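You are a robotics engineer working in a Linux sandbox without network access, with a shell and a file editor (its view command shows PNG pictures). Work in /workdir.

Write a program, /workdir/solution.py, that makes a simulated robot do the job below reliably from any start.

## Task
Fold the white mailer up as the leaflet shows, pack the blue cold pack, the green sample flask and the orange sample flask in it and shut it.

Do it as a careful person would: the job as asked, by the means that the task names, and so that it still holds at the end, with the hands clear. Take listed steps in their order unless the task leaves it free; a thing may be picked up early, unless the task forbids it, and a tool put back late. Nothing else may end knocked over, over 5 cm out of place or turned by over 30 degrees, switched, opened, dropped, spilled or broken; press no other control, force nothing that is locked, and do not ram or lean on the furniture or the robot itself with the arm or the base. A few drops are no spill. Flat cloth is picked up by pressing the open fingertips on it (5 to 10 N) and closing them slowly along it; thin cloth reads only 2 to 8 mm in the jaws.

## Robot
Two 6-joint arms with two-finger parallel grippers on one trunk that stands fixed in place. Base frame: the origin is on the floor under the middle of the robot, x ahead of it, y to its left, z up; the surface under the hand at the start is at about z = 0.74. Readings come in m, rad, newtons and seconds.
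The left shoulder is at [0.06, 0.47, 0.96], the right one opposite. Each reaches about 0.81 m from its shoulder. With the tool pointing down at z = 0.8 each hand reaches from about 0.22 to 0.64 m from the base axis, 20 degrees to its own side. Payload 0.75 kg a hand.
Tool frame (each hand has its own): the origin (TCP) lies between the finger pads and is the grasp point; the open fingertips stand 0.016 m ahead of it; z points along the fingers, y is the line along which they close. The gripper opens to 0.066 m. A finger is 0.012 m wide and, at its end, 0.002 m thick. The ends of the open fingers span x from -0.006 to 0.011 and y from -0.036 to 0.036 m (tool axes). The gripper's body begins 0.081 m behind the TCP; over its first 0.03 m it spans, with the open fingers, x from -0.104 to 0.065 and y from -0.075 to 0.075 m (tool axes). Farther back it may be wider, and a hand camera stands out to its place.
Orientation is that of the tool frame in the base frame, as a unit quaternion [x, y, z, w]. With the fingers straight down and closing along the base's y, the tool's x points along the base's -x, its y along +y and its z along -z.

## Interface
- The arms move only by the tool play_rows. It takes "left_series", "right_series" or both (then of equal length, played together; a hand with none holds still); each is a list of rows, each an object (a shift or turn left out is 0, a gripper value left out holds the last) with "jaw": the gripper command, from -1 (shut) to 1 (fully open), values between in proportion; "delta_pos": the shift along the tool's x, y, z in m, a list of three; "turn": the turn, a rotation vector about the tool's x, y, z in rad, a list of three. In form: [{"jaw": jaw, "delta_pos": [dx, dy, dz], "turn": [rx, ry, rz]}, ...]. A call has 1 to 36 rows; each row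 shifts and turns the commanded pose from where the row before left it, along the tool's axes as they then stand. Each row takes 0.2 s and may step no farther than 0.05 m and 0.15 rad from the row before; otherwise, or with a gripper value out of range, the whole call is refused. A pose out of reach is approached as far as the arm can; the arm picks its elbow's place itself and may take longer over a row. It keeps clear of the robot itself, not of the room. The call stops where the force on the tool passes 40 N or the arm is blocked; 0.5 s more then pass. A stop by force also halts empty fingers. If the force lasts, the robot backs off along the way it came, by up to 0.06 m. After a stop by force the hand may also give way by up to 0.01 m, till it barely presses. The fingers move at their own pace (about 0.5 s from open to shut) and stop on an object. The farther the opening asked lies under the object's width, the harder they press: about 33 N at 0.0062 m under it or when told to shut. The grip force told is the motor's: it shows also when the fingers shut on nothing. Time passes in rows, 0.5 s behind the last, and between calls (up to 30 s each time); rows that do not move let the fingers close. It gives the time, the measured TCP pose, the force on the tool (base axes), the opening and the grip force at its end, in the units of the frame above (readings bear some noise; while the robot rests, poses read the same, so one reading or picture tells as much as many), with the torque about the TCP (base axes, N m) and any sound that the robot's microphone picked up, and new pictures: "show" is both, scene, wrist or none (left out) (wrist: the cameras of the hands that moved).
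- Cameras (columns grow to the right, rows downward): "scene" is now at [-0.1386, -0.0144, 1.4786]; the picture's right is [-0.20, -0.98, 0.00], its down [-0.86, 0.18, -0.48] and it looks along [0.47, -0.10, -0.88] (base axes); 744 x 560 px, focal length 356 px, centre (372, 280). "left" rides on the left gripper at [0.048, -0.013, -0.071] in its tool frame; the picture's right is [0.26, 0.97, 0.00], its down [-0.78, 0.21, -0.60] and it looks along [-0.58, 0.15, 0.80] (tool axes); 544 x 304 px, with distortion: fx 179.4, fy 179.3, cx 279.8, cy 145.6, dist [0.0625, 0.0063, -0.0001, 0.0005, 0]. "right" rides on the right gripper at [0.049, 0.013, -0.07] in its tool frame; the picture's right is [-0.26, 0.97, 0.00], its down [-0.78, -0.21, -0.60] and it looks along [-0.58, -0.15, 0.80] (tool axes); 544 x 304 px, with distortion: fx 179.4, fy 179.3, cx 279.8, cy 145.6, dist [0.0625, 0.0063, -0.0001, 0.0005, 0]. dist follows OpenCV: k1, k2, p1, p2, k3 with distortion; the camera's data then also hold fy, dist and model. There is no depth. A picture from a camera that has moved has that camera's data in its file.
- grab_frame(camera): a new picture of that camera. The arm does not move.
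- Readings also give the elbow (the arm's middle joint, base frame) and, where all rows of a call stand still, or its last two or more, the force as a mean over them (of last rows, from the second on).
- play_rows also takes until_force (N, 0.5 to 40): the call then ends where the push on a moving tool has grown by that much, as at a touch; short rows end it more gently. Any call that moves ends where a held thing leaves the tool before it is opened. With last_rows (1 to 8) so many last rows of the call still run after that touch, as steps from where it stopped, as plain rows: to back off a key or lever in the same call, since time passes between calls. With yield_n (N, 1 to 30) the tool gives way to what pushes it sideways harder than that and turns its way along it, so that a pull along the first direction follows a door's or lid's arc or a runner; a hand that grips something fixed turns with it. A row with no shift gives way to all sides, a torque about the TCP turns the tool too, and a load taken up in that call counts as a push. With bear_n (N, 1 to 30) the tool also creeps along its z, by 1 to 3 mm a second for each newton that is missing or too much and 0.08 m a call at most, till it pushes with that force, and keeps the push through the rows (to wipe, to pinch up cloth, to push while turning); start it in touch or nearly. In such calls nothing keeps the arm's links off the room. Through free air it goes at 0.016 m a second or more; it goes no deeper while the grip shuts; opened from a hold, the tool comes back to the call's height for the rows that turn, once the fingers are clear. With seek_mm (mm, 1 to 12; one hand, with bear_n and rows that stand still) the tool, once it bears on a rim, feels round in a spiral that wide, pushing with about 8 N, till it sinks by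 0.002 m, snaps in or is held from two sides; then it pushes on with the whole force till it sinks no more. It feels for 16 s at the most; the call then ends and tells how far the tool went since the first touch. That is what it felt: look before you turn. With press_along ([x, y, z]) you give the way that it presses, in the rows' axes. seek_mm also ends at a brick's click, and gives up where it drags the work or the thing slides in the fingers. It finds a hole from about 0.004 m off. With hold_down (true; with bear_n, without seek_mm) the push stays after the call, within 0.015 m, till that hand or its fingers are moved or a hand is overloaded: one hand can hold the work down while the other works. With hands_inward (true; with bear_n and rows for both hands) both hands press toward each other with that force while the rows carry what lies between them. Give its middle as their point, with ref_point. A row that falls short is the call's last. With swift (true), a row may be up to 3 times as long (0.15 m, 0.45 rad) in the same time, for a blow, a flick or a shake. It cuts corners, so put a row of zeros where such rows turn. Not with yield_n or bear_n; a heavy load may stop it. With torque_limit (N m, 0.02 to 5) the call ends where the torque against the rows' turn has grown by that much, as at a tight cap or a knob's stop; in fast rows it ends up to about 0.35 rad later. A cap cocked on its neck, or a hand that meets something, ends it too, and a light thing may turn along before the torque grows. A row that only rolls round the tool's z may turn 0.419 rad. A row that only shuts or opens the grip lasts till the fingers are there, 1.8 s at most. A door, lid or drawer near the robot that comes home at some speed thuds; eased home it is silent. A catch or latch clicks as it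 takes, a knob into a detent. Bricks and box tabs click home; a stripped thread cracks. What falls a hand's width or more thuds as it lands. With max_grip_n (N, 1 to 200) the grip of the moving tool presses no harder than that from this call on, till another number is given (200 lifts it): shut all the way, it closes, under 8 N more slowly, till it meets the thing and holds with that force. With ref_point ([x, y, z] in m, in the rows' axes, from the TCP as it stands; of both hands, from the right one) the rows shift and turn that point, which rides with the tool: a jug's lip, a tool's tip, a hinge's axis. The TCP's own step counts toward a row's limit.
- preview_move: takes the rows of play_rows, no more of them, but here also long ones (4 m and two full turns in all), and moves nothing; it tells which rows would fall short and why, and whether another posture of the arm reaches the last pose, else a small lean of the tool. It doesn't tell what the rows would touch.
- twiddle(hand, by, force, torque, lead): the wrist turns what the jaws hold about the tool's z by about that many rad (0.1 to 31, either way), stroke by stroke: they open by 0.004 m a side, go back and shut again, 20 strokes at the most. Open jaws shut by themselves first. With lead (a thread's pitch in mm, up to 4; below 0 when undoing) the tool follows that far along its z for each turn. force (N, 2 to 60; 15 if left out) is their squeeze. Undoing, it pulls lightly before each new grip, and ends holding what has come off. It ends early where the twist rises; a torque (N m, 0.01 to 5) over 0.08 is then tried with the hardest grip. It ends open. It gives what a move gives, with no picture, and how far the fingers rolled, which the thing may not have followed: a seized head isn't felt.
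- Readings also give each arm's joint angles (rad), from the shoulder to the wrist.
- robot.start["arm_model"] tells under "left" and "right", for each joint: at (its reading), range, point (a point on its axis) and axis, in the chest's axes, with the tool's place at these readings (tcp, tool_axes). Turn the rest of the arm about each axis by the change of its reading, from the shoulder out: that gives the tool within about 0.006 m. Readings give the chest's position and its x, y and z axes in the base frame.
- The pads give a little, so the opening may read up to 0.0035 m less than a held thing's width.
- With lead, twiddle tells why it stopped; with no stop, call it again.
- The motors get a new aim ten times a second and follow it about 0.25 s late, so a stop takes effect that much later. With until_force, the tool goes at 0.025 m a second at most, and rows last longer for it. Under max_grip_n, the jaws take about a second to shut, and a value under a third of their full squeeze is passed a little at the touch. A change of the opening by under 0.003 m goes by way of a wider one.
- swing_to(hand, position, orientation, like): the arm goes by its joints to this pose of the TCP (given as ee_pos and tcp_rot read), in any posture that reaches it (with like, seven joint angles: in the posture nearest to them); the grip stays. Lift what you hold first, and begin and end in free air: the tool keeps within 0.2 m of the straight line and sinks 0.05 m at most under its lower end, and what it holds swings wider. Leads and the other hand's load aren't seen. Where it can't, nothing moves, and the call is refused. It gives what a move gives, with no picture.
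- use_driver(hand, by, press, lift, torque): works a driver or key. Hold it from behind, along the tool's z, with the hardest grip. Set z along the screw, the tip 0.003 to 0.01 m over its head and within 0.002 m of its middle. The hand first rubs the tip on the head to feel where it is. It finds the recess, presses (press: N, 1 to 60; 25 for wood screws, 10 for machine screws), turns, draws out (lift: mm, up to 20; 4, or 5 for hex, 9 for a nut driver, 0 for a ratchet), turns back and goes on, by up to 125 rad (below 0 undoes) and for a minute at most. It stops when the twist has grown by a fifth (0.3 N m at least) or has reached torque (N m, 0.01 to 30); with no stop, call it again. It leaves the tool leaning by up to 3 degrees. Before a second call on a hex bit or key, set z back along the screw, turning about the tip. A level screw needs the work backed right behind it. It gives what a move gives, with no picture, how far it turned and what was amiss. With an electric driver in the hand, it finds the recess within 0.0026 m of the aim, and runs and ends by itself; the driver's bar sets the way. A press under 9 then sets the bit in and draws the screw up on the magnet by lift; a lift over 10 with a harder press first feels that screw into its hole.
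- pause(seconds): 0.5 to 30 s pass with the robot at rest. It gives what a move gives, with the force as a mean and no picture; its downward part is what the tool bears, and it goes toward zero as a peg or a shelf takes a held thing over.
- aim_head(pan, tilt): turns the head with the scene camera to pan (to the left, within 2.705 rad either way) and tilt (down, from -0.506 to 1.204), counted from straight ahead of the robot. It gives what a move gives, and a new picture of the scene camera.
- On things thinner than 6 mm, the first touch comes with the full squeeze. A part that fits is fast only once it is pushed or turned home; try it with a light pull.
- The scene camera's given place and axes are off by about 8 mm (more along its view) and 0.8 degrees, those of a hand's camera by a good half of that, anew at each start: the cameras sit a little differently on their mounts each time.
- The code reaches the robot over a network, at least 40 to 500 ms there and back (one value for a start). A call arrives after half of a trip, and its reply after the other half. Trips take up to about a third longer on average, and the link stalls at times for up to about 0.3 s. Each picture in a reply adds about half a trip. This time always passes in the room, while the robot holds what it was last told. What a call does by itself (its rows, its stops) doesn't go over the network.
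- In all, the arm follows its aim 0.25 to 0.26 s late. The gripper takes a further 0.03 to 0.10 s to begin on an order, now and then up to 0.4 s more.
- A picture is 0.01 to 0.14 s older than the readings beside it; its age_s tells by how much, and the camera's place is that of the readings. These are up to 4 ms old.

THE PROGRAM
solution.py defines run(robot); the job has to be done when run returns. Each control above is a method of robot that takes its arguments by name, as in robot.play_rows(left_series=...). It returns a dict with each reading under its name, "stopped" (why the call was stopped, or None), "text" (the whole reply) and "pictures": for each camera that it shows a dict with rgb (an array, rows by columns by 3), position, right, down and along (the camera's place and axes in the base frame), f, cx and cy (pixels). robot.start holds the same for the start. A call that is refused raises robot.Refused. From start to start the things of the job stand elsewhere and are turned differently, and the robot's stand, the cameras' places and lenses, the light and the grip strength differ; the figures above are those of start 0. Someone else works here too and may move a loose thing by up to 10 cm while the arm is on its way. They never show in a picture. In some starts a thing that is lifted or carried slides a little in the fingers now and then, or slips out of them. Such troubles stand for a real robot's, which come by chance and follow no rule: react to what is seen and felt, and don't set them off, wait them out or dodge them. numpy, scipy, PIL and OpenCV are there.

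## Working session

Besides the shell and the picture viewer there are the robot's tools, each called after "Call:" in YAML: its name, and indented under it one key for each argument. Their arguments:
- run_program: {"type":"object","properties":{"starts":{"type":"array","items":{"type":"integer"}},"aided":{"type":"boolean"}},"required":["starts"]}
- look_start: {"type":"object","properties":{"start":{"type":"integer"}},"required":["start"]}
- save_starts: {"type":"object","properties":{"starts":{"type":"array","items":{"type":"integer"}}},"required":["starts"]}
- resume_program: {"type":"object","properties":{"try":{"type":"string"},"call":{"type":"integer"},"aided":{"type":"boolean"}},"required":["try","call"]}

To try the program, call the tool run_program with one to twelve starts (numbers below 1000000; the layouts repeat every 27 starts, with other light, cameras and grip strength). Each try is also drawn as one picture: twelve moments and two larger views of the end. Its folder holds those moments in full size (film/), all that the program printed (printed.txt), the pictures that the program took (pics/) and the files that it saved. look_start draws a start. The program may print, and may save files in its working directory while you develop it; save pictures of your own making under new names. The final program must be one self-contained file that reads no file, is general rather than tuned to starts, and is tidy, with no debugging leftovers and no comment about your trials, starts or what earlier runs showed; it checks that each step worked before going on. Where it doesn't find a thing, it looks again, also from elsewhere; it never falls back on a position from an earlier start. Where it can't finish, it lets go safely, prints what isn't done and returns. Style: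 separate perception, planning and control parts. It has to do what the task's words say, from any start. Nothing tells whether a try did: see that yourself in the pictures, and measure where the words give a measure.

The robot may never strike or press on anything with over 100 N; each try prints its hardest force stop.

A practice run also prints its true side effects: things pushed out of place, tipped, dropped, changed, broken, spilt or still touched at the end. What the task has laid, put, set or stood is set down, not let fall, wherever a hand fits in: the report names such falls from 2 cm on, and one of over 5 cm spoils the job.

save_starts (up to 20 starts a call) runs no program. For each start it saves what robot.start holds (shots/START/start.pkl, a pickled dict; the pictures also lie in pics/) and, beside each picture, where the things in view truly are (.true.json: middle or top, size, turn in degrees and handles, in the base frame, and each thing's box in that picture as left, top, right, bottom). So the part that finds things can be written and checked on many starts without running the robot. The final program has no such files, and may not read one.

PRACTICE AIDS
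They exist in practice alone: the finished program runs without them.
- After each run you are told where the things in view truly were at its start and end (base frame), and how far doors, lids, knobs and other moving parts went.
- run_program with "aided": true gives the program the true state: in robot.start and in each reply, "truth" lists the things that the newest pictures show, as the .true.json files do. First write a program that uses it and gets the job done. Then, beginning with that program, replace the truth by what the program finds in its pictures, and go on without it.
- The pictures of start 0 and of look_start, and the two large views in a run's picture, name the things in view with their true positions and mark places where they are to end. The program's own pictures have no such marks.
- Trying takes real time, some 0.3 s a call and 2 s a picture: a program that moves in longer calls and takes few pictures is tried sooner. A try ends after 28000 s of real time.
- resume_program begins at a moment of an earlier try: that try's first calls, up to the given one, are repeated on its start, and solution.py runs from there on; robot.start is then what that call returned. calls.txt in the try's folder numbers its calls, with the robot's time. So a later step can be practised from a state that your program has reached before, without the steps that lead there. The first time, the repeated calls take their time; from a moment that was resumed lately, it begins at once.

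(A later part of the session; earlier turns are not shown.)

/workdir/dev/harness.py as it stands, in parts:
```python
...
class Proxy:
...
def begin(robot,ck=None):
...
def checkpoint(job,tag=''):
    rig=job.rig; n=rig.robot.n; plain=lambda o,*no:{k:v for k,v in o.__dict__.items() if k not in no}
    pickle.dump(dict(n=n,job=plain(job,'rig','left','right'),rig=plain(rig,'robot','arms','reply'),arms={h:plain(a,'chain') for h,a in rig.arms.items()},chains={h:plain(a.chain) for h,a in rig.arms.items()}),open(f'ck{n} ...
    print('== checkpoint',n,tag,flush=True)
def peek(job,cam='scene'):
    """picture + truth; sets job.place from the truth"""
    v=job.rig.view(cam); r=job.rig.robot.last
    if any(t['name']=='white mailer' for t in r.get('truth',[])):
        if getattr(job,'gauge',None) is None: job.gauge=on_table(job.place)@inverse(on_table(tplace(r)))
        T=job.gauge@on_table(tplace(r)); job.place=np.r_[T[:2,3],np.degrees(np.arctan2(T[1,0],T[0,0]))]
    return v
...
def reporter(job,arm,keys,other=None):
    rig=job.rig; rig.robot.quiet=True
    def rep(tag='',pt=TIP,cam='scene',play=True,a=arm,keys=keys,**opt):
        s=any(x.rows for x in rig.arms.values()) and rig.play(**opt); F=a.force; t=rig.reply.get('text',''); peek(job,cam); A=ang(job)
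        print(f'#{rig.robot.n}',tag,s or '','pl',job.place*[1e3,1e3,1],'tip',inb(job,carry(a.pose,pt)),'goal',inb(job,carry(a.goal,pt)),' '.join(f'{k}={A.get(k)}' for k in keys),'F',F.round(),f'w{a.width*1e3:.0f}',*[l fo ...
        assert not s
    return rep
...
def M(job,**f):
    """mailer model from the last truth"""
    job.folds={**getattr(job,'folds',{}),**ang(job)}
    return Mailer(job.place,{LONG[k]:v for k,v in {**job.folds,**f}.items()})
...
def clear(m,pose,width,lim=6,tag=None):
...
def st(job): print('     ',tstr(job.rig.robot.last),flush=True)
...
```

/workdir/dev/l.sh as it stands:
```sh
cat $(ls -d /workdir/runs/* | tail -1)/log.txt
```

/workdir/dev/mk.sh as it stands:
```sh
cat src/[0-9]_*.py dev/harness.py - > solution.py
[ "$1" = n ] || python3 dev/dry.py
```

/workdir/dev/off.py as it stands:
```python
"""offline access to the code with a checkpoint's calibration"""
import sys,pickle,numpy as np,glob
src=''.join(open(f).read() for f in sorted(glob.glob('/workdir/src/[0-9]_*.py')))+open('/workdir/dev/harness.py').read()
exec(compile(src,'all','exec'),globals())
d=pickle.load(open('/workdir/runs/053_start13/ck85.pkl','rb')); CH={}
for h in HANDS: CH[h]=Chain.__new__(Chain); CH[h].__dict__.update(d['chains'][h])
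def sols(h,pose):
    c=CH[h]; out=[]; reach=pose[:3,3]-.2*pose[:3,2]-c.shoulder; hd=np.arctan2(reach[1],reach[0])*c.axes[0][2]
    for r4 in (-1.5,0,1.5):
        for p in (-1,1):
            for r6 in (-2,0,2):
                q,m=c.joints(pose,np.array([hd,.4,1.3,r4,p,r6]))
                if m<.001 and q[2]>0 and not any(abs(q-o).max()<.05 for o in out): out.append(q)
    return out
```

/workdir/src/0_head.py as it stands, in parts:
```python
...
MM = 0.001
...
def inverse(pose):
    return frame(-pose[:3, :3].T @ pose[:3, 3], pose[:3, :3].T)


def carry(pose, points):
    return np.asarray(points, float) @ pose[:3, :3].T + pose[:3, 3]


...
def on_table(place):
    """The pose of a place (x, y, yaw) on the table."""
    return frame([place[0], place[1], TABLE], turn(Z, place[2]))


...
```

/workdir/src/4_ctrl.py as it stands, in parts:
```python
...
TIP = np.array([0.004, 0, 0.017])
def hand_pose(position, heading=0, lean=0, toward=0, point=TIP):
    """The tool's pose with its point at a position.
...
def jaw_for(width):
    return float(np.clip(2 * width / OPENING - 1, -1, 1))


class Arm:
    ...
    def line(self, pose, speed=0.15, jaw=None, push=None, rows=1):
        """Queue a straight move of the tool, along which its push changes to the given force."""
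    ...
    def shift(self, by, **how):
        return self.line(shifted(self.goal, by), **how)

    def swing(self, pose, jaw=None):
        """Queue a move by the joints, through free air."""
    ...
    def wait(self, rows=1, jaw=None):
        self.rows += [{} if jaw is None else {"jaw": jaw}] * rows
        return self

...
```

Call:
resume_program:
  try: "056_start13"
  call: 78
  aided: true

```text
start 13: the program ran to its end; ended at 204 s after 50 calls; force stops 0; side effects: sample box front is still touched; picture: runs/057_start13/film.png
truly, at the start (base frame, m): white mailer middle [0.295, -0.243, 0.741], turned -92.0 degrees; blue cold pack middle [0.355, 0.093, 0.748], turned 11.0 degrees; white mailer inside top [0.299, -0.243, 0.743], turned -92.0 degrees; green sample flask middle [0.508, -0.024, 0.749], turned -65.0 degrees; orange sample flask middle [0.545, -0.453, 0.749], turned -124.0 degrees; white mailer right back ear middle [0.386, -0.362, 0.741], turned to 0.0 degrees (shut 90.0, open 0.0); white mailer right lid wing middle [0.482, -0.359, 0.741], turned to 0.0 degrees (shut 90.0, open 0.0); white mailer left inner wall middle [0.303, -0.031, 0.741], turned to 0.0 degrees (shut 90.0, open 0.0); white mailer left wall top middle [0.301, -0.071, 0.741], turned to 0.0 degrees (shut 90.0, open 0.0); white mailer left outer wall middle [0.3, -0.112, 0.741], turned to -0.0 degrees (shut 90.0, open 0.0); white mailer right wall top middle [0.289, -0.414, 0.741], turned to 0.0 degrees (shut 90.0, open 0.0); white mailer right outer wall middle [0.291, -0.374, 0.741], turned to -0.0 degrees (shut 90.0, open 0.0); white mailer right inner wall middle [0.288, -0.455, 0.741], turned to 0.0 degrees (shut 90.0, open 0.0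); white mailer back wall middle [0.392, -0.246, 0.741], turned to -0.0 degrees (shut 90.0, open 0.0); white mailer lid middle [0.487, -0.249, 0.741], turned to -0.0 degrees (shut 90.0, open 0.0); white mailer left front ear middle [0.204, -0.123, 0.741], turned to -0.0 degrees (shut 90.0, open 0.0)
truly, at the end (base frame, m): white mailer middle [0.348, -0.197, 0.741], turned -89.0 degrees; blue cold pack middle [0.355, 0.093, 0.748], turned 11.0 degrees; white mailer inside top [0.352, -0.197, 0.743], turned -89.0 degrees; green sample flask middle [0.509, -0.02, 0.749], turned -63.0 degrees; orange sample flask middle [0.539, -0.388, 0.749], turned -124.0 degrees; white mailer front wall middle [0.287, -0.198, 0.779], turned to 87.0 degrees (shut 90.0, open 0.0); white mailer right front ear middle [0.289, -0.314, 0.778], turned to -0.0 degrees (shut 90.0, open 0.0); white mailer left inner wall middle [0.344, 0.01, 0.761], turned to 30.7 degrees (shut 90.0, open 0.0); white mailer left wall top middle [0.345, -0.025, 0.742], turned to 0.7 degrees (shut 90.0, open 0.0); white mailer left back ear middle [0.39, -0.103, 0.783], turned to 82.3 degrees (shut 90.0, open 0.0); white mailer left outer wall middle [0.345, -0.066, 0.742], turned to 0.0 degrees (shut 90.0, open 0.0); white mailer left front ear middle [0.311, -0.101, 0.779], turned to 75.5 degrees (shut 90.0, open 0.0); white mailer left lid wing middle [0.441, -0.085, 0.868], turned to -0.0 degrees (shut 90.0, open 0.0); white mailer right outer wall middle [0.35, -0.328, 0.742], turned to 0.2 degrees (shut 90.0, open 0.0); white mailer right wall top middle [0.35, -0.369, 0.742], turned to -0.1 degrees (shut 90.0, open 0.0); white mailer back wall middle [0.417, -0.196, 0.778], turned to 74.1 degrees (shut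 90.0, open 0.0)
truly, parts that move: white mailer right back ear turns from 90 (shut) to 0 (open) degrees: 0 at the start, -3.9 to 0 on the way, -1.1 at the end; white mailer right lid wing turns from 90 (shut) to 0 (open) degrees: 0 at the start, -0.3 to 1 on the way, 1 at the end; white mailer left inner wall turns from 90 (shut) to 0 (open) degrees: 0 at the start, 0 to 57.2 on the way, 30.7 at the end; white mailer left wall top turns from 90 (shut) to 0 (open) degrees: 0 at the start, 0 to 14.2 on the way, 0.7 at the end; white mailer left outer wall turns from 90 (shut) to 0 (open) degrees: -0 at the start, -0 to 8.6 on the way, 0 at the end; white mailer right wall top turns from 90 (shut) to 0 (open) degrees: 0 at the start, -0.4 to 0 on the way, -0.1 at the end; white mailer right outer wall turns from 90 (shut) to 0 (open) degrees: -0 at the start, -0 to 2.1 on the way, 0.2 at the end; white mailer right inner wall turns from 90 (shut) to 0 (open) degrees: 0 at the start, -0.3 to 0 on the way, -0.2 at the end
```

```bash
cd /workdir; sh dev/l.sh
```

```text
#79 t0 grab scene base [0.292, -0.208, 0.742] yaw -2 tilt 0 | B=78 LFe=1 LBe=-1 RBe=-1 Lt=9 Li=57 lid=1 Rw=1 flap=1 
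#82 moved  pl [ 345.5 -187.     1.2] tip [ -83.4 -162.   199.7] goal [ -83.8 -161.3  200. ] Lo=1.5 Lt=8.7 Li=54.6 F=0.8 B=77.5 lid=1.2 F [5. 3. 2.] w66
      base [0.34, -0.189, 0.742] yaw 1 tilt 1 | F=1 B=78 LFe=1 LBe=-1 Lo=2 Lt=9 Li=55 lid=1 Rw=1
#84 nose up  pl [ 354.9 -186.8    1.2] tip [-115.5  -62.4  146.3] goal [-117.5  -58.   148.9] Lo=2.1 Lt=8.7 Li=53.1 F=0.8 B=69.0 lid=0.7 F [-0. -6.  1.] w66
      base [0.349, -0.189, 0.768] yaw 1 tilt 25 | F=1 B=69 LFe=1 LBe=-1 Lo=2 Lt=9 Li=53 Ro=1 lid=1
[[0.263, -0.191, 0.81]] [ 264.2 -188.6  807.1]
#86 in  pl [ 355.3 -187.2    1.1] tip [-78.9 -60.2  84.5] goal [-81.1 -57.7  85.6] Lo=2.1 Lt=8.7 Li=53.1 F=0.8 B=69.0 lid=None F [-2.  0. -7.] w66
   clear in f+/PLATE 6
#88 shut  pl [ 362.9 -185.6    2.4] tip [-86.3 -58.8  87.7] goal [-90.1 -57.1  85.6] Lo=2.1 Lt=8.3 Li=53.5 F=22.9 B=66.2 lid=None F [-1.  0. -4.] w3
      base [0.357, -0.187, 0.768] yaw 2 tilt 25 | F=23 B=66 LFe=1 LBe=-1 Lo=2 Lt=8 Li=54 Ro=1
#90 45  pl [ 359.9 -185.8    2.3] tip [-83.6 -58.3  75.6] goal [-87.5 -57.1  75.3] Lo=2.1 Lt=8.7 Li=53.8 F=39.5 B=66.2 lid=None F [-4. -5.  6.] w2
      base [0.354, -0.188, 0.759] yaw 2 tilt 17 | F=40 B=66 LFe=1 LBe=-1 RBe=-1 Lo=2 Lt=9 Li=54 Ro=2
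#92 65  pl [ 357.5 -185.8    2.1] tip [-76.5 -58.6  63.3] goal [-80.8 -57.6  62.5] Lo=2.1 Lt=8.9 Li=53.4 F=59.7 B=66.2 lid=None F [-4. -3.  4.] w2
      base [0.352, -0.188, 0.751] yaw 2 tilt 9 | F=60 B=66 LFe=1 LBe=-1 Lo=2 Lt=9 Li=53 Ro=2
#94 90  pl [ 355.3 -185.     2.8] tip [-62.1 -57.6  48.7] goal [-70.5 -57.8  43.5] Lo=2.2 Lt=9.9 Li=52.8 F=87.7 B=66.2 lid=None F [-5. -5. 17.] w2
      base [0.35, -0.187, 0.743] yaw 3 tilt 1 | F=88 B=66 LBe=-1 RBe=-1 Lo=2 Lt=10 Li=53 Ro=1
#96 lean  pl [ 358.5 -186.6    3.7] tip [-72.1 -54.8  44.8] goal [-74.5 -54.9  43.5] Lo=2.1 Lt=8.8 Li=52.5 F=76.9 B=66.2 lid=None F [4. 6. 0.] w7
#98 let go  pl [ 357.5 -188.2    4.3] tip [-71.9 -54.1  44.7] goal [-74.  -52.6  43.5] Lo=0.1 Lt=1.0 Li=31.4 F=76.1 B=66.4 lid=None F [1. 2. 2.] w7
      base [0.352, -0.19, 0.742] yaw 4 tilt 0 | F=76 B=66 LBe=-1 RBe=-1 Lt=1 Li=31 Ro=0
== checkpoint 98 
#100 start  pl [ 357.5 -189.2    3.8] tip [-92.2 121.4  29. ] goal [-91.3 120.   27. ] LFe=1.3 F=76.2 B=66.5 lid=None F [-4. 11.  3.] w0
#102 20  pl [ 366.1 -199.2   -3.4] tip [-79.8 133.5  29.5] goal [-75.6 134.8  27. ] LFe=10.0 F=76.9 B=67.2 lid=None F [-7.  9.  5.] w0
   clear 20 f+/left front ear 0
#104 60  pl [ 367.1 -201.2   -4.6] tip [-56.3 122.8  29. ] goal [-52.5 122.9  27. ] LFe=41.2 F=77.6 B=67.5 lid=None F [-7. 11.  3.] w0
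   clear 60 f+/left front ear -1
#106 100  pl [ 367.1 -201.2   -4.6] tip [-40.4  99.1  26.2] goal [-39.7  96.1  27. ] LFe=82.8 F=77.6 B=67.5 lid=None F [-7. 12.  4.] w0
   clear 100 f+/left front ear 0; f-/left front ear 0
#108 125  pl [ 366.9 -201.2   -4.6] tip [-36.4  82.7  27.2] goal [-41.8  77.6  27. ] LFe=114.4 F=77.5 B=67.5 lid=None F [-7. 13.  3.] w0
   clear 125 f+/left front ear 0; f-/left front ear -1
#110 143  pl [ 356.5 -195.6    0.2] tip [-28.2  67.1  28.4] goal [-32.2  63.9  27. ] LFe=130.6 F=84.0 B=67.1 lid=None F [-4.  8.  4.] w0
   clear 143 f+/left front ear 0; f-/left front ear -1
#113 rest  pl [ 354.7 -195.6    0.4] tip [-25.3 177.5  76.7] goal [-22.3 177.9  77. ] LFe=76.1 F=86.0 B=67.2 lid=None F [  6. -10.  -5.] w0
      base [0.349, -0.197, 0.741] yaw 0 tilt 0 | F=86 B=67 LFe=76 LBe=-1 RBe=-1 Lt=1 Li=31
#115 start  pl [ 354.5 -195.6    0.7] tip [ 92.1 121.7  29.3] goal [ 91.1 119.4  27. ] LBe=2.0 F=86.4 B=68.4 lid=None F [-10.  10.   4.] w0
#117 20  pl [ 353.7 -195.2    1. ] tip [ 55.3 134.4  24.3] goal [ 51.3 131.2  27. ] LBe=14.4 F=86.7 B=90.3 lid=None F [10. -8. -7.] w0
   clear 20 f-/left back ear -1; cube/left inner -1
#119 60  pl [ 353.5 -195.2    0.8] tip [ 29.5 118.9  23.7] goal [ 26.2 115.3  27. ] LBe=49.8 F=86.9 B=90.2 lid=None F [  6.  -6. -10.] w0
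   clear 60 f+/left back ear -0; f-/left back ear -1; cube/left inner 3; mount/left wing -1
#121 100  pl [ 353.5 -195.2    0.8] tip [18.8 89.6 27.4] goal [17.5 86.9 27. ] LBe=97.7 F=86.9 B=82.9 lid=None F [-3.  8.  6.] w0
   clear 100 f+/left back ear 1; f-/left front ear 2; f-/left back ear 0
#123 125  pl [ 353.5 -195.2    0.8] tip [25.  72.5 27.2] goal [22.5 68.9 27. ] LBe=122.6 F=86.9 B=81.5 lid=-0.4 F [-5. 11.  4.] w0
   clear 125 f+/left back ear 0; f-/left front ear -1; f-/left back ear 1
#125 143  pl [ 353.5 -195.2    0.8] tip [33.9 61.6 26.9] goal [30.7 58.1 27. ] LBe=140.7 F=86.9 B=77.2 lid=-0.4 F [-6. 14.  4.] w0
   clear 143 f+/left back ear 0; f-/left front ear -1; f-/left back ear 1; rail/left wing 2
#128 rest  pl [ 353.3 -195.2    1. ] tip [ 16.8 170.2  77.8] goal [ 16.9 171.2  77. ] LBe=82.3 F=87.0 B=74.1 lid=None F [ 6. -8. -6.] w0
      base [0.348, -0.197, 0.741] yaw 1 tilt 0 | F=87 B=74 LFe=76 LBe=82 Lt=1 Li=31
== checkpoint 128 
```

```bash
cd /workdir; python3 - <<'E'
import pickle,glob,numpy as np
np.set_printoptions(precision=3,suppress=True)
for f in sorted(glob.glob('runs/057_start13/shot*.pkl')):
    d=pickle.load(open(f,'rb')); p,w,q=d['arms']['right']; print(d['n'],round(w*1e3,1),p[:3,3],p[:3,1],end=' | \n')
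E
tail -35 runs/057_start13/calls.txt | head -8 | cut -c1-200
```

```text
79 0.2 [ 0.444 -0.367  0.939] [-0.954 -0.298 -0.022] | 
82 66.0 [ 0.26  -0.347  0.956] [-0.938  0.008 -0.348] | 
84 66.0 [ 0.231 -0.248  0.9  ] [-0.815 -0.028 -0.579] | 
86 66.0 [ 0.268 -0.245  0.838] [-0.814 -0.024 -0.58 ] | 
88 2.6 [ 0.269 -0.244  0.841] [-0.812 -0.022 -0.584] | 
90 2.5 [ 0.271 -0.243  0.831] [-0.883 -0.028 -0.469] | 
92 2.4 [ 0.278 -0.243  0.82 ] [-0.96  -0.03  -0.277] | 
94 2.2 [ 0.295 -0.241  0.806] [-0.999 -0.03  -0.026] | 
96 7.4 [ 0.29  -0.248  0.802] [-1.    -0.024 -0.013] | 
98 7.2 [ 0.29  -0.249  0.802] [-0.999 -0.037 -0.015] | 
100 7.2 [ 0.289 -0.25   0.802] [-0.999 -0.036 -0.016] | 
102 7.5 [ 0.29  -0.251  0.802] [-0.999 -0.028 -0.015] | 
104 7.5 [ 0.291 -0.252  0.802] [-1.    -0.025 -0.015] | 
106 7.5 [ 0.291 -0.252  0.802] [-1.    -0.025 -0.015] | 
108 7.5 [ 0.291 -0.252  0.802] [-1.    -0.025 -0.015] | 
110 2.4 [ 0.292 -0.252  0.802] [-1.    -0.022 -0.02 ] | 
113 2.2 [ 0.293 -0.252  0.802] [-1.    -0.02  -0.022] | 
115 2.1 [ 0.292 -0.252  0.802] [-1.    -0.02  -0.022] | 
117 2.1 [ 0.292 -0.252  0.802] [-1.    -0.02  -0.022] | 
119 1.9 [ 0.292 -0.252  0.802] [-1.    -0.02  -0.022] | 
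121 1.9 [ 0.292 -0.252  0.802] [-1.    -0.02  -0.022] | 
123 1.9 [ 0.292 -0.252  0.802] [-1.    -0.02  -0.022] | 
125 1.9 [ 0.292 -0.252  0.802] [-1.    -0.02  -0.022] | 
128 2.2 [ 0.292 -0.252  0.802] [-1.    -0.022 -0.02 ] | 
94 151.7 s grab_frame
95 159.3 s play_rows
96 159.6 s grab_frame
97 162.1 s play_rows
98 162.3 s grab_frame
99 166.4 s play_rows
100 166.6 s grab_frame
101 168.2 s play_rows
```

View /workdir/runs/057_start13/film.png

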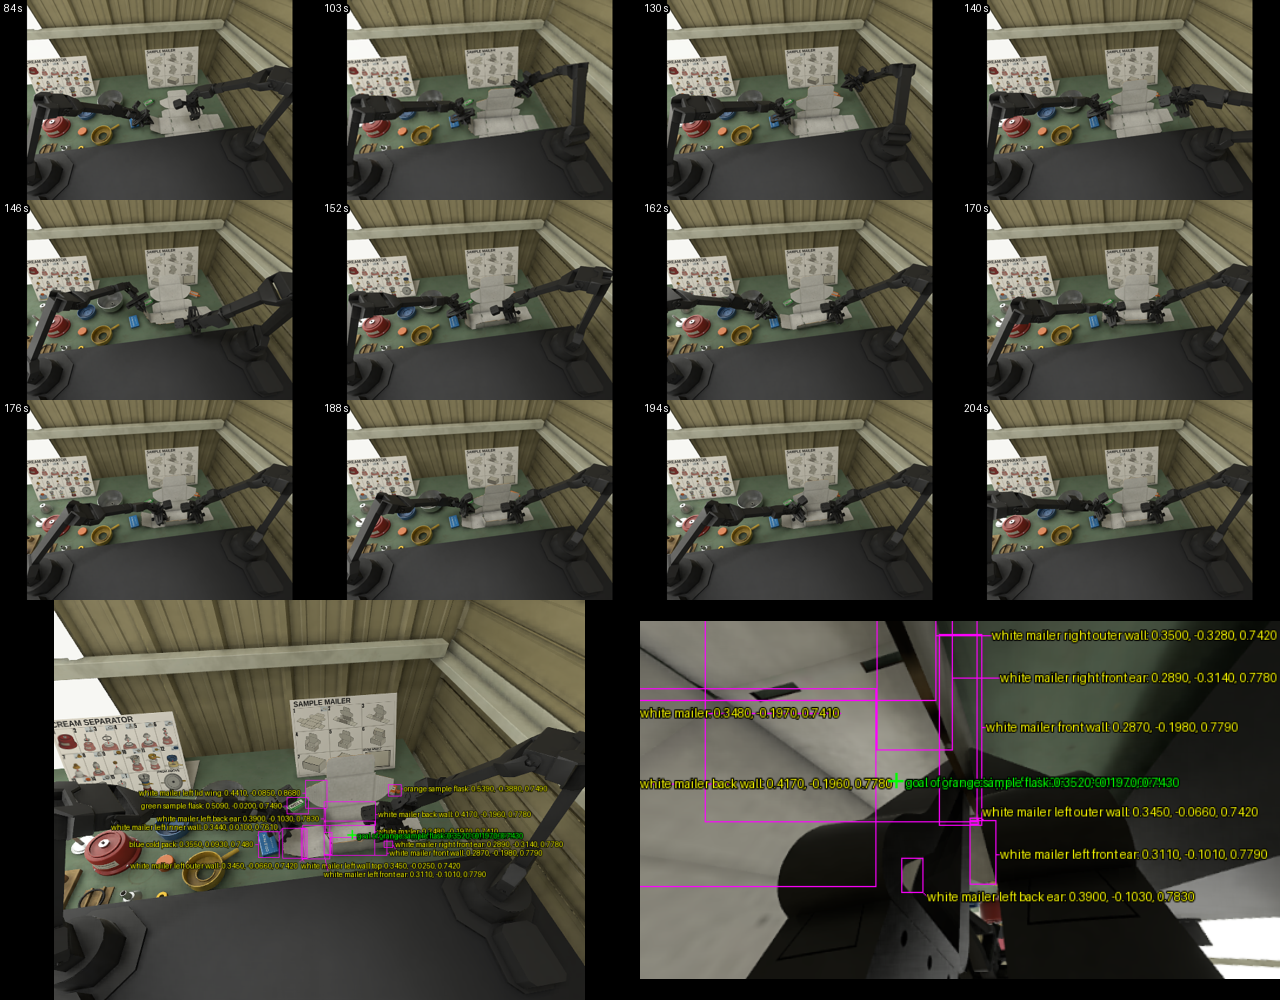

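```bash
cd /workdir; cat >> dev/harness.py <<'E'
def roll_pose(S,s,v,w,lean,width,u=0):
    return hand_pose(carry(on_table(S),np.array([u,s*v,w])*MM),S[2]+180,lean,S[2]-s*90,TIP+s*Y*width*MM/2)
def arc(deg,r,c=(93,1.5)): return c[0]+r*np.cos(np.radians(deg)),c[1]+r*np.sin(np.radians(deg))
E
cat > tmp/r.py <<'E'
def run(robot):
    job=begin(robot,'/workdir/runs/057_start13/ck128.pkl'); rig=job.rig; L,R=job.left,job.right; DRY='DRY' in globals()
    peek(job); K=('Lo','Lt','Li','LFe','LBe','F','B'); rep=reporter(job,L,K); S0=job.place.copy(); S3=np.array([.315,-.125,0]); s=1
    grip=inverse(on_table(S0))@R.goal
    L.shift(.05*Z).swing(roll_pose(S0,s,265,90,42,0),jaw=-1).line(roll_pose(S0,s,258,24,42,0)); rep('start')
    steps=[(235,28,42,0,0),(*arc(25,130),42,0,.1),(*arc(45,127),40,0,.35),(*arc(65,125),34,10,.65),(*arc(85,125),26,30,.9),(*arc(103,124),20,50,1),(42,104,18,62,1),(37,84,18,64,1),(40,62,14,60,1),(50,45,8,48,1),(64,35,3,34,1)]
    for v,w,lean,width,k in steps:
        S=S0+k*(S3-S0); R.line(on_table(S)@grip,rows=4,speed=1); L.line(roll_pose(S,s,v,w,lean,width),rows=4,speed=1,jaw=jaw_for(width*MM)); rep((round(v),round(w)),TIP+Y*width*MM/2); job.place=S; clear(M(job),L.pose,width*MM,3,tag='')
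    L.line(roll_pose(S,s,90,33,0,0),rows=4,jaw=-1).wait(2); rep('shut',cam='right'); peek(job); st(job)
    checkpoint(job)
E
sh dev/mk.sh < tmp/r.py; grep 'clear' tmp/dry/log.txt; python3 - <<'E'
exec(open('/workdir/dev/off.py').read())
print(carry(roll_pose(np.zeros(3),1,0,0,0,60),[TIP+Y*.03,TIP-Y*.03]))
E
```

```text
         ~~~~~~~~^^^
  File "solution.py", line 956, in run
    L.shift(.05*Z).swing(roll_pose(S0,s,265,90,42,0),jaw=-1).line(roll_pose(S0,s,258,24,42,0)); rep('start')
    ~~~~~~~~~~~~~~~~~~~~^^^^^^^^^^^^^^^^^^^^^^^^^^^^^^^^^^^^
  File "solution.py", line 570, in swing
    raise Trouble(f"the {self.hand} hand cannot reach {pose[:3, 3].round(3)}")
sol.Trouble: the left hand cannot reach [0.3 0.1 0.8]

[[0.  0.  0.7]
 [0.  0.1 0.7]]
```

```bash
cd /workdir; cat > tmp/t2.py <<'E'
exec(open('/workdir/dev/off.py').read())
np.set_printoptions(precision=2)
S0=np.array([.353,-.195,1]); S3=np.array([.315,-.125,0])
steps=[(265,90,42,0,0),(258,24,42,0,0),(*arc(25,130),42,0,.1),(*arc(45,127),40,0,.35),(*arc(65,125),34,10,.65),(*arc(85,125),26,30,.9),(*arc(103,124),20,50,1),(37,84,18,64,1),(64,35,3,34,1),(90,33,0,0,1)]
for v,w,lean,width,k in steps: print(round(v),round(w),[q.round(2).tolist() for q in sols('left',roll_pose(S0+k*(S3-S0),1,v,w,lean,width))])
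print()
S=np.array([.33,-.125,0])
for v,w,lean,width,k in steps: print(round(v),round(w),[q.round(2).tolist() for q in sols('right',roll_pose(S,-1,v,w,lean,width))])
E
python3 tmp/t2.py
```

```text
265 90 [[0.73, 0.41, 1.98, -1.88, -0.52, -0.3], [0.73, 0.41, 1.98, 1.26, 0.56, 2.84]]
258 24 [[0.75, 0.59, 1.96, -1.6, -0.48, -0.62], [0.75, 0.59, 1.96, 1.55, 0.52, 2.52]]
211 56 [[0.82, 0.56, 1.84, -1.81, -0.46, -0.31], [0.82, 0.56, 1.84, 1.33, 0.5, 2.84]]
183 91 [[0.86, 0.49, 1.8, -2.08, -0.48, 0.01]]
146 115 [[0.92, 0.46, 1.7, -2.46, -0.56, 0.42], [0.92, 0.46, 1.7, 0.68, 0.59, -2.72]]
104 126 [[0.99, 0.51, 1.54, -2.76, -0.72, 0.75], [0.99, 0.51, 1.54, 0.39, 0.75, -2.39]]
65 122 [[1.04, 0.61, 1.34, -2.9, -0.87, 0.91], [1.04, 0.61, 1.34, 0.25, 0.91, -2.23]]
37 84 [[1.07, 0.75, 1.22, -2.93, -0.88, 0.96], [1.07, 0.75, 1.22, 0.21, 0.91, -2.19]]
64 35 [[1.1, 0.94, 0.96, 0.05, 1.21, -2.06]]
90 33 [[1.11, 0.95, 0.94, 0.02, 1.26, -2.05]]

265 90 [[-0.25, 0.19, 2.39, -2.26, -0.97, -0.96], [-0.25, 0.19, 2.39, 0.88, 1.03, 2.18]]
258 24 [[-0.22, 0.42, 2.39, -2.09, -0.82, -1.2], [-0.22, 0.42, 2.39, 1.05, 0.88, 1.94]]
211 56 [[-0.05, 0.29, 2.42, -2.04, -0.82, -1.04], [-0.05, 0.29, 2.42, 1.1, 0.87, 2.1]]
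183 91 [[0.08, 0.15, 2.41, -2.11, -0.81, -0.8], [0.08, 0.15, 2.41, 1.04, 0.87, 2.34]]
146 115 [[0.26, 0.06, 2.35, -2.26, -0.74, -0.46], [0.26, 0.06, 2.35, 0.88, 0.8, 2.68]]
104 126 [[0.45, 0.06, 2.25, -2.51, -0.7, -0.06]]
65 122 [[0.59, 0.12, 2.15, -2.7, -0.69, 0.22], [0.59, 0.12, 2.15, 0.44, 0.75, -2.92]]
37 84 [[0.66, 0.25, 2.12, -2.71, -0.59, 0.27], [0.66, 0.25, 2.12, 0.43, 0.65, -2.87]]
64 35 [[0.75, 0.39, 2.03, 0.06, 0.72, -2.49]]
90 33 [[0.76, 0.4, 2.02, -0.0, 0.76, -2.44]]
```

```bash
cd /workdir; cat >> dev/harness.py <<'E'
def roll_pose(S,s,v,w,lean,width,hd=180,u=0):
    return hand_pose(carry(on_table(S),np.array([u,s*v,w])*MM),S[2]-s*hd,lean,S[2]-s*90,TIP+s*Y*width*MM/2)
E
cat > tmp/r.py <<'E'
def run(robot):
    job=begin(robot,'/workdir/runs/057_start13/ck128.pkl'); rig=job.rig; L,R=job.left,job.right; DRY='DRY' in globals()
    peek(job); K=('Lo','Lt','Li','LFe','LBe','F','B'); rep=reporter(job,L,K); S0=job.place.copy(); S3=np.array([.315,-.125,0]); s=1
    grip=inverse(on_table(S0))@R.goal
    L.shift(.05*Z).line(roll_pose(S0,s,270,90,42,0,90),jaw=-1).line(roll_pose(S0,s,260,25,42,0,90)); rep('start')
    steps=[(235,28,42,0,90,0),(*arc(25,130),42,0,105,.1),(*arc(45,127),38,0,130,.35),(*arc(65,125),32,10,155,.65),(*arc(85,125),24,30,175,.9),(*arc(103,124),18,50,180,1),(42,104,16,62,180,1),(37,84,16,64,180,1),(40,62,14,60,180,1),(50,45,8,48,180,1),(64,35,3,34,180,1)]
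    for v,w,lean,width,hd,k in steps:
        S=S0+k*(S3-S0); R.line(on_table(S)@grip,rows=4,speed=1); L.line(roll_pose(S,s,v,w,lean,width,hd),rows=4,speed=1,jaw=jaw_for(width*MM)); rep((round(v),round(w)),TIP+Y*width*MM/2); clear(M(job),L.pose,width*MM,3,tag='')
    L.line(roll_pose(S,s,90,33,0,0),rows=4,jaw=-1).wait(2); rep('shut',cam='right'); peek(job); st(job)
    checkpoint(job)
E
sh dev/mk.sh < tmp/r.py; grep 'clear' tmp/dry/log.txt | tr -d '\n'
```

```text
dry ok, sim s 21
   clear  f+/left inner -1; f-/left inner -1   clear     clear     clear     clear     clear     clear     clear     clear     clear     clear  
```

Call:
resume_program:
  try: "057_start13"
  call: 128
  aided: true

```text
start 13: the program ran to its end; ended at 232 s after 28 calls; force stops 0; side effects: sample box front is still touched; picture: runs/058_start13/film.png
truly, at the start (base frame, m): white mailer middle [0.295, -0.243, 0.741], turned -92.0 degrees; blue cold pack middle [0.355, 0.093, 0.748], turned 11.0 degrees; white mailer inside top [0.299, -0.243, 0.743], turned -92.0 degrees; green sample flask middle [0.508, -0.024, 0.749], turned -65.0 degrees; orange sample flask middle [0.545, -0.453, 0.749], turned -124.0 degrees; white mailer right back ear middle [0.386, -0.362, 0.741], turned to 0.0 degrees (shut 90.0, open 0.0); white mailer right lid wing middle [0.482, -0.359, 0.741], turned to 0.0 degrees (shut 90.0, open 0.0); white mailer left inner wall middle [0.303, -0.031, 0.741], turned to 0.0 degrees (shut 90.0, open 0.0); white mailer left wall top middle [0.301, -0.071, 0.741], turned to 0.0 degrees (shut 90.0, open 0.0); white mailer left outer wall middle [0.3, -0.112, 0.741], turned to -0.0 degrees (shut 90.0, open 0.0); white mailer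 right wall top middle [0.289, -0.414, 0.741], turned to 0.0 degrees (shut 90.0, open 0.0); white mailer right outer wall middle [0.291, -0.374, 0.741], turned to -0.0 degrees (shut 90.0, open 0.0); white mailer right inner wall middle [0.288, -0.455, 0.741], turned to 0.0 degrees (shut 90.0, open 0.0); white mailer back wall middle [0.392, -0.246, 0.741], turned to -0.0 degrees (shut 90.0, open 0.0); white mailer lid middle [0.487, -0.249, 0.741], turned to -0.0 degrees (shut 90.0, open 0.0); white mailer left front ear middle [0.204, -0.123, 0.741], turned to -0.0 degrees (shut 90.0, open 0.0)
truly, at the end (base frame, m): white mailer middle [0.315, -0.126, 0.741], turned -92.0 degrees; blue cold pack middle [0.313, 0.124, 0.748], turned 12.0 degrees; white mailer inside top [0.319, -0.126, 0.743], turned -92.0 degrees; green sample flask middle [0.509, -0.02, 0.749], turned -63.0 degrees; orange sample flask middle [0.539, -0.388, 0.749], turned -124.0 degrees; white mailer left front ear middle [0.283, -0.024, 0.778], turned to 65.5 degrees (shut 90.0, open 0.0); white mailer left back ear middle [0.363, -0.034, 0.784], turned to 82.4 degrees (shut 90.0, open 0.0); white mailer front wall middle [0.255, -0.124, 0.779], turned to 88.7 degrees (shut 90.0, open 0.0); white mailer left outer wall middle [0.32, 0.005, 0.742], turned to 0.1 degrees (shut 90.0, open 0.0); white mailer right front ear middle [0.251, -0.24, 0.778], turned to -0.0 degrees (shut 90.0, open 0.0); white mailer left wall top middle [0.322, 0.046, 0.742], turned to -1.1 degrees (shut 90.0, open 0.0); white mailer right outer wall middle [0.31, -0.257, 0.742], turned to 0.1 degrees (shut 90.0, open 0.0); white mailer back wall middle [0.385, -0.129, 0.777], turned to 72.5 degrees (shut 90.0, open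 0.0); white mailer left inner wall middle [0.323, 0.081, 0.76], turned to 30.4 degrees (shut 90.0, open 0.0); white mailer left lid wing middle [0.418, -0.02, 0.867], turned to -0.0 degrees (shut 90.0, open 0.0); white mailer right wall top middle [0.309, -0.298, 0.742], turned to -0.1 degrees (shut 90.0, open 0.0)
truly, parts that move: white mailer right back ear turns from 90 (shut) to 0 (open) degrees: 0 at the start, -1.2 to 0 on the way, -1 at the end; white mailer right lid wing turns from 90 (shut) to 0 (open) degrees: 0 at the start, 0 to 1 on the way, 1 at the end; white mailer left inner wall turns from 90 (shut) to 0 (open) degrees: 0 at the start, 0 to 57.1 on the way, 30.4 at the end; white mailer left wall top turns from 90 (shut) to 0 (open) degrees: 0 at the start, -1.1 to 10.3 on the way, -1.1 at the end; white mailer left outer wall turns from 90 (shut) to 0 (open) degrees: -0 at the start, -0 to 15 on the way, 0.1 at the end; white mailer right wall top turns from 90 (shut) to 0 (open) degrees: 0 at the start, -0.3 to 0 on the way, -0.1 at the end; white mailer right outer wall turns from 90 (shut) to 0 (open) degrees: -0 at the start, -0 to 2.1 on the way, 0.1 at the end; white mailer right inner wall turns from 90 (shut) to 0 (open) degrees: 0 at the start, -0.3 to 0 on the way, -0.1 at the end
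```

```bash
cd /workdir; sh dev/l.sh
```

```text
#129 t0 grab scene base [0.344, -0.2, 0.742] yaw 1 tilt 0 | F=88 B=73 LFe=78 LBe=82 Lt=1 Li=31 
#131 start  pl [ 349.5 -198.     1.4] tip [ -1.4 259.9  27.5] goal [ -0. 260.  25.] Lo=0.0 Lt=0.9 Li=30.9 LFe=78.3 LBe=None F=88.0 B=73.4 F [-4.  5.  4.] w0
#133 (235, 28)  pl [ 349.5 -198.2    1.2] tip [  0.4 236.4  29.9] goal [ -0.6 235.2  28. ] Lo=-0.0 Lt=1.3 Li=33.1 LFe=78.3 LBe=82.5 F=88.0 B=73.4 F [-6.  7.  3.] w0
   clear  f+/left inner -0; f-/left inner -0
#135 (211, 56)  pl [ 346.7 -190.2    1. ] tip [  0.2 213.8  57.2] goal [ -1.5 210.3  56.4] Lo=4.0 Lt=7.0 Li=48.9 LFe=78.2 LBe=82.4 F=88.2 B=73.6 F [ 0.  2. -5.] w0
   clear  f+/left inner 0; f-/left inner 2
#137 (183, 91)  pl [ 345.7 -174.8   -0.3] tip [-11.8 187.8  89.8] goal [-12.  185.1  91.3] Lo=14.9 Lt=10.3 Li=56.2 LFe=78.2 LBe=82.4 F=87.4 B=73.3 F [ 0.  2. -5.] w0
   clear  f+/left inner -0; f-/left inner 1
#139 (146, 115)  pl [ 334.7 -150.2   -0.1] tip [-10.6 147.2 113.5] goal [ -9.1 145.5 114.8] Lo=0.1 Lt=-1.1 Li=30.4 LFe=78.2 LBe=82.4 F=87.0 B=73.0 F [-0.  1. -6.] w10
   clear  
#141 (104, 126)  pl [ 326.6 -133.3   -1.3] tip [-11.7 106.7 126.8] goal [-10.8 104.6 126. ] Lo=0.1 Lt=-1.1 Li=30.4 LFe=78.2 LBe=82.4 F=86.8 B=72.7 F [-5.  9.  1.] w30
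   clear  
#143 (65, 122)  pl [ 323.4 -125.9   -1.2] tip [-10.2  68.3 123.5] goal [ -9.8  65.8 122.3] Lo=0.1 Lt=-1.1 Li=None LFe=78.2 LBe=82.4 F=86.7 B=72.6 F [-6. 12.  0.] w50
   clear  
#145 (42, 104)  pl [ 323.4 -125.7   -1.2] tip [ -9.4  44.  105. ] goal [ -9.3  42.5 104. ] Lo=0.1 Lt=-1.1 Li=None LFe=78.2 LBe=82.4 F=86.7 B=72.6 F [-6. 13.  0.] w62
   clear  
#147 (37, 84)  pl [ 323.4 -125.3   -1.1] tip [-8.8 38.5 85.3] goal [-9.1 37.1 84. ] Lo=0.1 Lt=-1.1 Li=None LFe=78.2 LBe=82.4 F=86.7 B=72.6 F [-6. 10.  1.] w62
   clear  f-/left front ear 2
#149 (40, 62)  pl [ 322.2 -125.3   -2. ] tip [-4.3 36.  77.3] goal [-8.6 40.  62. ] Lo=0.1 Lt=-1.1 Li=None LFe=None LBe=82.4 F=89.6 B=72.6 F [-4. 10.  9.] w60
   clear  f-/left front ear 0
#151 (50, 45)  pl [ 320.6 -125.9   -2.6] tip [-0.5 43.3 67.9] goal [-7.9 50.6 45. ] Lo=0.1 Lt=-1.1 Li=None LFe=None LBe=82.4 F=92.0 B=72.6 F [-3.  9. 14.] w47
   clear  f-/left front ear 3
#153 (64, 35)  pl [ 320.6 -125.9   -2.6] tip [-0.3 53.9 62. ] goal [-8.5 64.6 35. ] Lo=0.1 Lt=-1.1 Li=None LFe=None LBe=82.4 F=92.3 B=72.6 F [-1.  6. 15.] w34
   clear  
#155 shut  pl [ 320.6 -124.3   -2. ] tip [-7.3 89.3 34.3] goal [-8.7 89.  33. ] Lo=0.1 Lt=-1.1 Li=30.4 LFe=65.5 LBe=82.4 F=88.7 B=72.5 F [-2.  7.  2.] w0
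      base [0.315, -0.126, 0.741] yaw -2 tilt 0 | F=89 B=72 LFe=66 LBe=82 Lt=-1 Li=30
== checkpoint 156 
```

```bash
cd /workdir; cat > tmp/r.py <<'E'
def run(robot):
    job=begin(robot,'/workdir/runs/057_start13/ck128.pkl'); rig=job.rig; L,R=job.left,job.right; DRY='DRY' in globals()
    peek(job); K=('Lo','Lt','Li','LFe','LBe','F','B'); rep=reporter(job,L,K); S=job.place.copy(); S3=np.array([.31,-.125,0]); s=1
    L.shift(.05*Z).line(roll_pose(S,s,270,90,42,0,90),jaw=-1).line(roll_pose(S,s,260,25,42,0,90)); rep('start')
    def go(steps):
      for v,w,lean,width,hd in steps:
        L.line(roll_pose(S,s,v,w,lean,width,hd),rows=3,speed=.1,jaw=jaw_for(width*MM)); rep((round(v),round(w)),TIP+Y*width*MM/2); clear(M(job),L.pose,width*MM,3,tag='')
    go([(195,26,44,0,90),(*arc(30,100),42,0,105),(*arc(50,100),38,0,130),(*arc(70,100),32,0,155)])
    T=on_table(S3)@inverse(on_table(job.place)); R.line(T@R.goal,rows=6); L.line(T@L.goal,rows=6); rep('slid'); S=job.place.copy()
    go([(*arc(88,102),26,20,175),(*arc(102,104),20,45,180),(50,100,16,62,180),(39,84,16,64,180),(41,62,14,60,180),(50,45,8,48,180),(64,35,3,34,180)])
    L.line(roll_pose(S,s,90,33,0,0),rows=4,jaw=-1).wait(2); rep('shut',cam='right'); peek(job); st(job)
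    checkpoint(job)
E
sh dev/mk.sh < tmp/r.py
```

```text
    ~~^^^^^^^^^^^^^^^^^^^^^^^^^^^^^^^^^^^^^^^^^^^^^^^^^^^^^^^^^^^^^^^^^^^^^^^^^^^^^^^^^^^^^^^^^^^^^^^^^^^^^^^^^^^^^^^^^^^^^^^^^^^^^^^^^^^^^^^^^^^^^^^
  File "solution.py", line 960, in go
    L.line(roll_pose(S,s,v,w,lean,width,hd),rows=3,speed=.1,jaw=jaw_for(width*MM)); rep((round(v),round(w)),TIP+Y*width*MM/2); clear(M(job),L.pose,width*MM,3,tag='')
    ~~~~~~^^^^^^^^^^^^^^^^^^^^^^^^^^^^^^^^^^^^^^^^^^^^^^^^^^^^^^^^^^^^^^^^^^^^^^^^
  File "solution.py", line 557, in line
    raise Trouble(f"the {self.hand} hand cannot reach {pose[:3, 3].round(3)}")
sol.Trouble: the left hand cannot reach [ 0.3 -0.1  0.8]
```

Call:
resume_program:
  try: "057_start13"
  call: 128
  aided: true

```text
start 13: the program ran to its end; ended at 233 s after 30 calls; force stops 0; side effects: sample box front is still touched; sample box left side is still touched; sample box left inner is still touched; picture: runs/059_start13/film.png
truly, at the start (base frame, m): white mailer middle [0.295, -0.243, 0.741], turned -92.0 degrees; blue cold pack middle [0.355, 0.093, 0.748], turned 11.0 degrees; white mailer inside top [0.299, -0.243, 0.743], turned -92.0 degrees; green sample flask middle [0.508, -0.024, 0.749], turned -65.0 degrees; orange sample flask middle [0.545, -0.453, 0.749], turned -124.0 degrees; white mailer right back ear middle [0.386, -0.362, 0.741], turned to 0.0 degrees (shut 90.0, open 0.0); white mailer right lid wing middle [0.482, -0.359, 0.741], turned to 0.0 degrees (shut 90.0, open 0.0); white mailer left inner wall middle [0.303, -0.031, 0.741], turned to 0.0 degrees (shut 90.0, open 0.0); white mailer left wall top middle [0.301, -0.071, 0.741], turned to 0.0 degrees (shut 90.0, open 0.0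); white mailer left outer wall middle [0.3, -0.112, 0.741], turned to -0.0 degrees (shut 90.0, open 0.0); white mailer right wall top middle [0.289, -0.414, 0.741], turned to 0.0 degrees (shut 90.0, open 0.0); white mailer right outer wall middle [0.291, -0.374, 0.741], turned to -0.0 degrees (shut 90.0, open 0.0); white mailer right inner wall middle [0.288, -0.455, 0.741], turned to 0.0 degrees (shut 90.0, open 0.0); white mailer back wall middle [0.392, -0.246, 0.741], turned to -0.0 degrees (shut 90.0, open 0.0); white mailer lid middle [0.487, -0.249, 0.741], turned to -0.0 degrees (shut 90.0, open 0.0); white mailer left front ear middle [0.204, -0.123, 0.741], turned to -0.0 degrees (shut 90.0, open 0.0)
truly, at the end (base frame, m): white mailer middle [0.309, -0.122, 0.741], turned -90.0 degrees; blue cold pack middle [0.313, 0.124, 0.748], turned 12.0 degrees; white mailer inside top [0.313, -0.122, 0.743], turned -90.0 degrees; green sample flask middle [0.509, -0.02, 0.749], turned -63.0 degrees; orange sample flask middle [0.539, -0.388, 0.749], turned -124.0 degrees; white mailer left inner wall middle [0.31, -0.053, 0.792], turned to 115.3 degrees (shut 90.0, open 0.0); white mailer left wall top middle [0.31, -0.03, 0.82], turned to 29.3 degrees (shut 90.0, open 0.0); white mailer left outer wall middle [0.31, -0.029, 0.779], turned to 89.7 degrees (shut 90.0, open 0.0); white mailer left front ear middle [0.275, -0.032, 0.779], turned to 89.5 degrees (shut 90.0, open 0.0); white mailer left back ear middle [0.354, -0.032, 0.784], turned to 89.4 degrees (shut 90.0, open 0.0); white mailer front wall middle [0.248, -0.122, 0.779], turned to 87.1 degrees (shut 90.0, open 0.0); white mailer right front ear middle [0.248, -0.238, 0.778], turned to -0.0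 degrees (shut 90.0, open 0.0); white mailer back wall middle [0.379, -0.123, 0.778], turned to 73.4 degrees (shut 90.0, open 0.0); white mailer right outer wall middle [0.308, -0.253, 0.742], turned to 0.1 degrees (shut 90.0, open 0.0); white mailer left lid wing middle [0.407, -0.013, 0.868], turned to -0.0 degrees (shut 90.0, open 0.0); white mailer lid middle [0.406, -0.123, 0.868], turned to -0.3 degrees (shut 90.0, open 0.0)
truly, parts that move: white mailer right back ear turns from 90 (shut) to 0 (open) degrees: 0 at the start, -1 to 0 on the way, -1 at the end; white mailer right lid wing turns from 90 (shut) to 0 (open) degrees: 0 at the start, 0 to 0 on the way, 0 at the end; white mailer left inner wall turns from 90 (shut) to 0 (open) degrees: 0 at the start, 0 to 118.1 on the way, 115.3 at the end; white mailer left wall top turns from 90 (shut) to 0 (open) degrees: 0 at the start, -0.3 to 29.3 on the way, 29.3 at the end; white mailer left outer wall turns from 90 (shut) to 0 (open) degrees: -0 at the start, -0.1 to 90.3 on the way, 89.7 at the end; white mailer right wall top turns from 90 (shut) to 0 (open) degrees: 0 at the start, -0.1 to 0 on the way, -0.1 at the end; white mailer right outer wall turns from 90 (shut) to 0 (open) degrees: -0 at the start, -0 to 0.1 on the way, 0.1 at the end; white mailer right inner wall turns from 90 (shut) to 0 (open) degrees: 0 at the start, -0.1 to 0 on the way, -0.1 at the end
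```

```bash
cd /workdir; sh dev/l.sh
```

```text
#129 t0 grab scene base [0.344, -0.2, 0.742] yaw 1 tilt 0 | F=88 B=73 LFe=78 LBe=82 Lt=1 Li=31 
#131 start  pl [ 349.5 -198.     1.4] tip [ -1.9 259.4  28. ] goal [ -0. 260.  25.] Lo=0.0 Lt=0.9 Li=30.9 LFe=78.3 LBe=None F=88.0 B=73.4 F [-4.  5.  4.] w0
#133 (195, 26)  pl [ 351.3 -202.2    0.3] tip [ 21.6 212.1  41.3] goal [ -5.4 199.2  26. ] Lo=2.1 Lt=8.2 Li=52.3 LFe=78.2 LBe=82.4 F=88.3 B=73.1 F [-8. 23. 19.] w0
   clear  
#135 (180, 51)  pl [ 350.5 -201.     0.7] tip [ -2.5 186.1  48.5] goal [ -3.2 182.6  51.5] Lo=15.6 Lt=8.1 Li=50.0 LFe=78.2 LBe=82.4 F=88.4 B=73.2 F [ 2. -0. -6.] w0
   clear  f+/left inner 1; f-/left inner 1
#137 (157, 78)  pl [ 352.3 -201.4    0.3] tip [ -4.4 165.2  75. ] goal [ -5.7 160.7  78.1] Lo=32.7 Lt=9.1 Li=51.1 LFe=80.1 LBe=82.4 F=87.0 B=73.2 F [ 1.  3. -6.] w0
   clear  f+/left inner -0; f-/left inner 1
#139 (127, 95)  pl [ 351.7 -201.2    0.3] tip [ -0.9 135.3  96.4] goal [ -4.6 130.4  95.5] Lo=50.5 Lt=9.4 Li=51.7 LFe=84.5 LBe=82.4 F=87.2 B=73.2 F [-6. 11.  2.] w0
   clear  f+/left inner -1; f-/left inner 0
#141 slid  pl [ 314.4 -123.1    0.1] tip [ -5.3 129.5  97.8] goal [ -8.8 128.5  95.5] Lo=53.2 Lt=9.3 Li=53.0 LFe=85.1 LBe=82.4 F=87.5 B=73.1 F [ 5. -8. -1.] w0
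#143 (97, 103)  pl [ 315.2 -122.9   -0.3] tip [ -1.5  98.  105.9] goal [ -1.4  96.4 103.4] Lo=70.6 Lt=9.0 Li=51.7 LFe=87.4 LBe=82.5 F=87.4 B=73.1 F [-4.  7.  2.] w20
   clear  f+/left inner -1
#145 (71, 103)  pl [ 315.2 -122.7   -0.3] tip [  0.2  73.  106.8] goal [ -1.2  71.  103.2] Lo=82.1 Lt=8.6 Li=52.0 LFe=88.7 LBe=86.7 F=87.5 B=72.8 F [-5. 10.  3.] w45
   clear  f+/left inner -1
#147 (50, 100)  pl [ 315.2 -122.7   -0.3] tip [  0.4  52.8 101.8] goal [ -1.1  49.6 100. ] Lo=90.3 Lt=10.4 Li=54.3 LFe=90.0 LBe=90.7 F=87.5 B=72.8 F [-6. 13.  2.] w62
   clear  f+/left inner -1
#149 (39, 84)  pl [ 315.2 -122.3   -0.1] tip [ 1.2 40.1 87. ] goal [-0.9 38.2 84. ] Lo=90.3 Lt=13.2 Li=72.6 LFe=90.0 LBe=90.9 F=87.5 B=72.8 F [-5. 12.  3.] w62
   clear  f+/left inner -1
#151 (41, 62)  pl [ 315.2 -122.3   -0.1] tip [ 1.5 42.1 65.9] goal [-1.  40.2 62. ] Lo=88.9 Lt=12.4 Li=97.5 LFe=89.4 LBe=89.2 F=87.5 B=72.8 F [-5. 11.  3.] w60
   clear  f+/left inner -1
#153 (50, 45)  pl [ 315.2 -122.3   -0.1] tip [ 0.9 48.5 50.4] goal [-1.  49.2 45. ] Lo=89.2 Lt=10.0 Li=117.5 LFe=89.5 LBe=89.3 F=87.5 B=72.8 F [-7. 12.  3.] w48
   clear  f+/left inner -1; f-/left outer 1
#155 (64, 35)  pl [ 315.6 -122.5   -0.8] tip [ 1.  59.5 46.4] goal [-2.2 63.4 35. ] Lo=89.8 Lt=21.3 Li=118.0 LFe=89.5 LBe=89.5 F=87.4 B=73.0 F [-4. 12.  7.] w35
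   clear  f+/left inner -1; f-/left front ear 2; f-/left outer -1; f-/left top 1
#157 shut  pl [ 314.6 -120.5   -0.3] tip [ 0.4 78.5 44.5] goal [-0.7 87.4 33. ] Lo=89.7 Lt=28.6 Li=115.7 LFe=89.5 LBe=89.4 F=87.1 B=73.3 F [-2.  2.  5.] w31
      base [0.309, -0.122, 0.741] yaw 0 tilt 0 | F=87 B=73 LFe=90 LBe=89 Lo=90 Lt=29 Li=115
== checkpoint 158 
```

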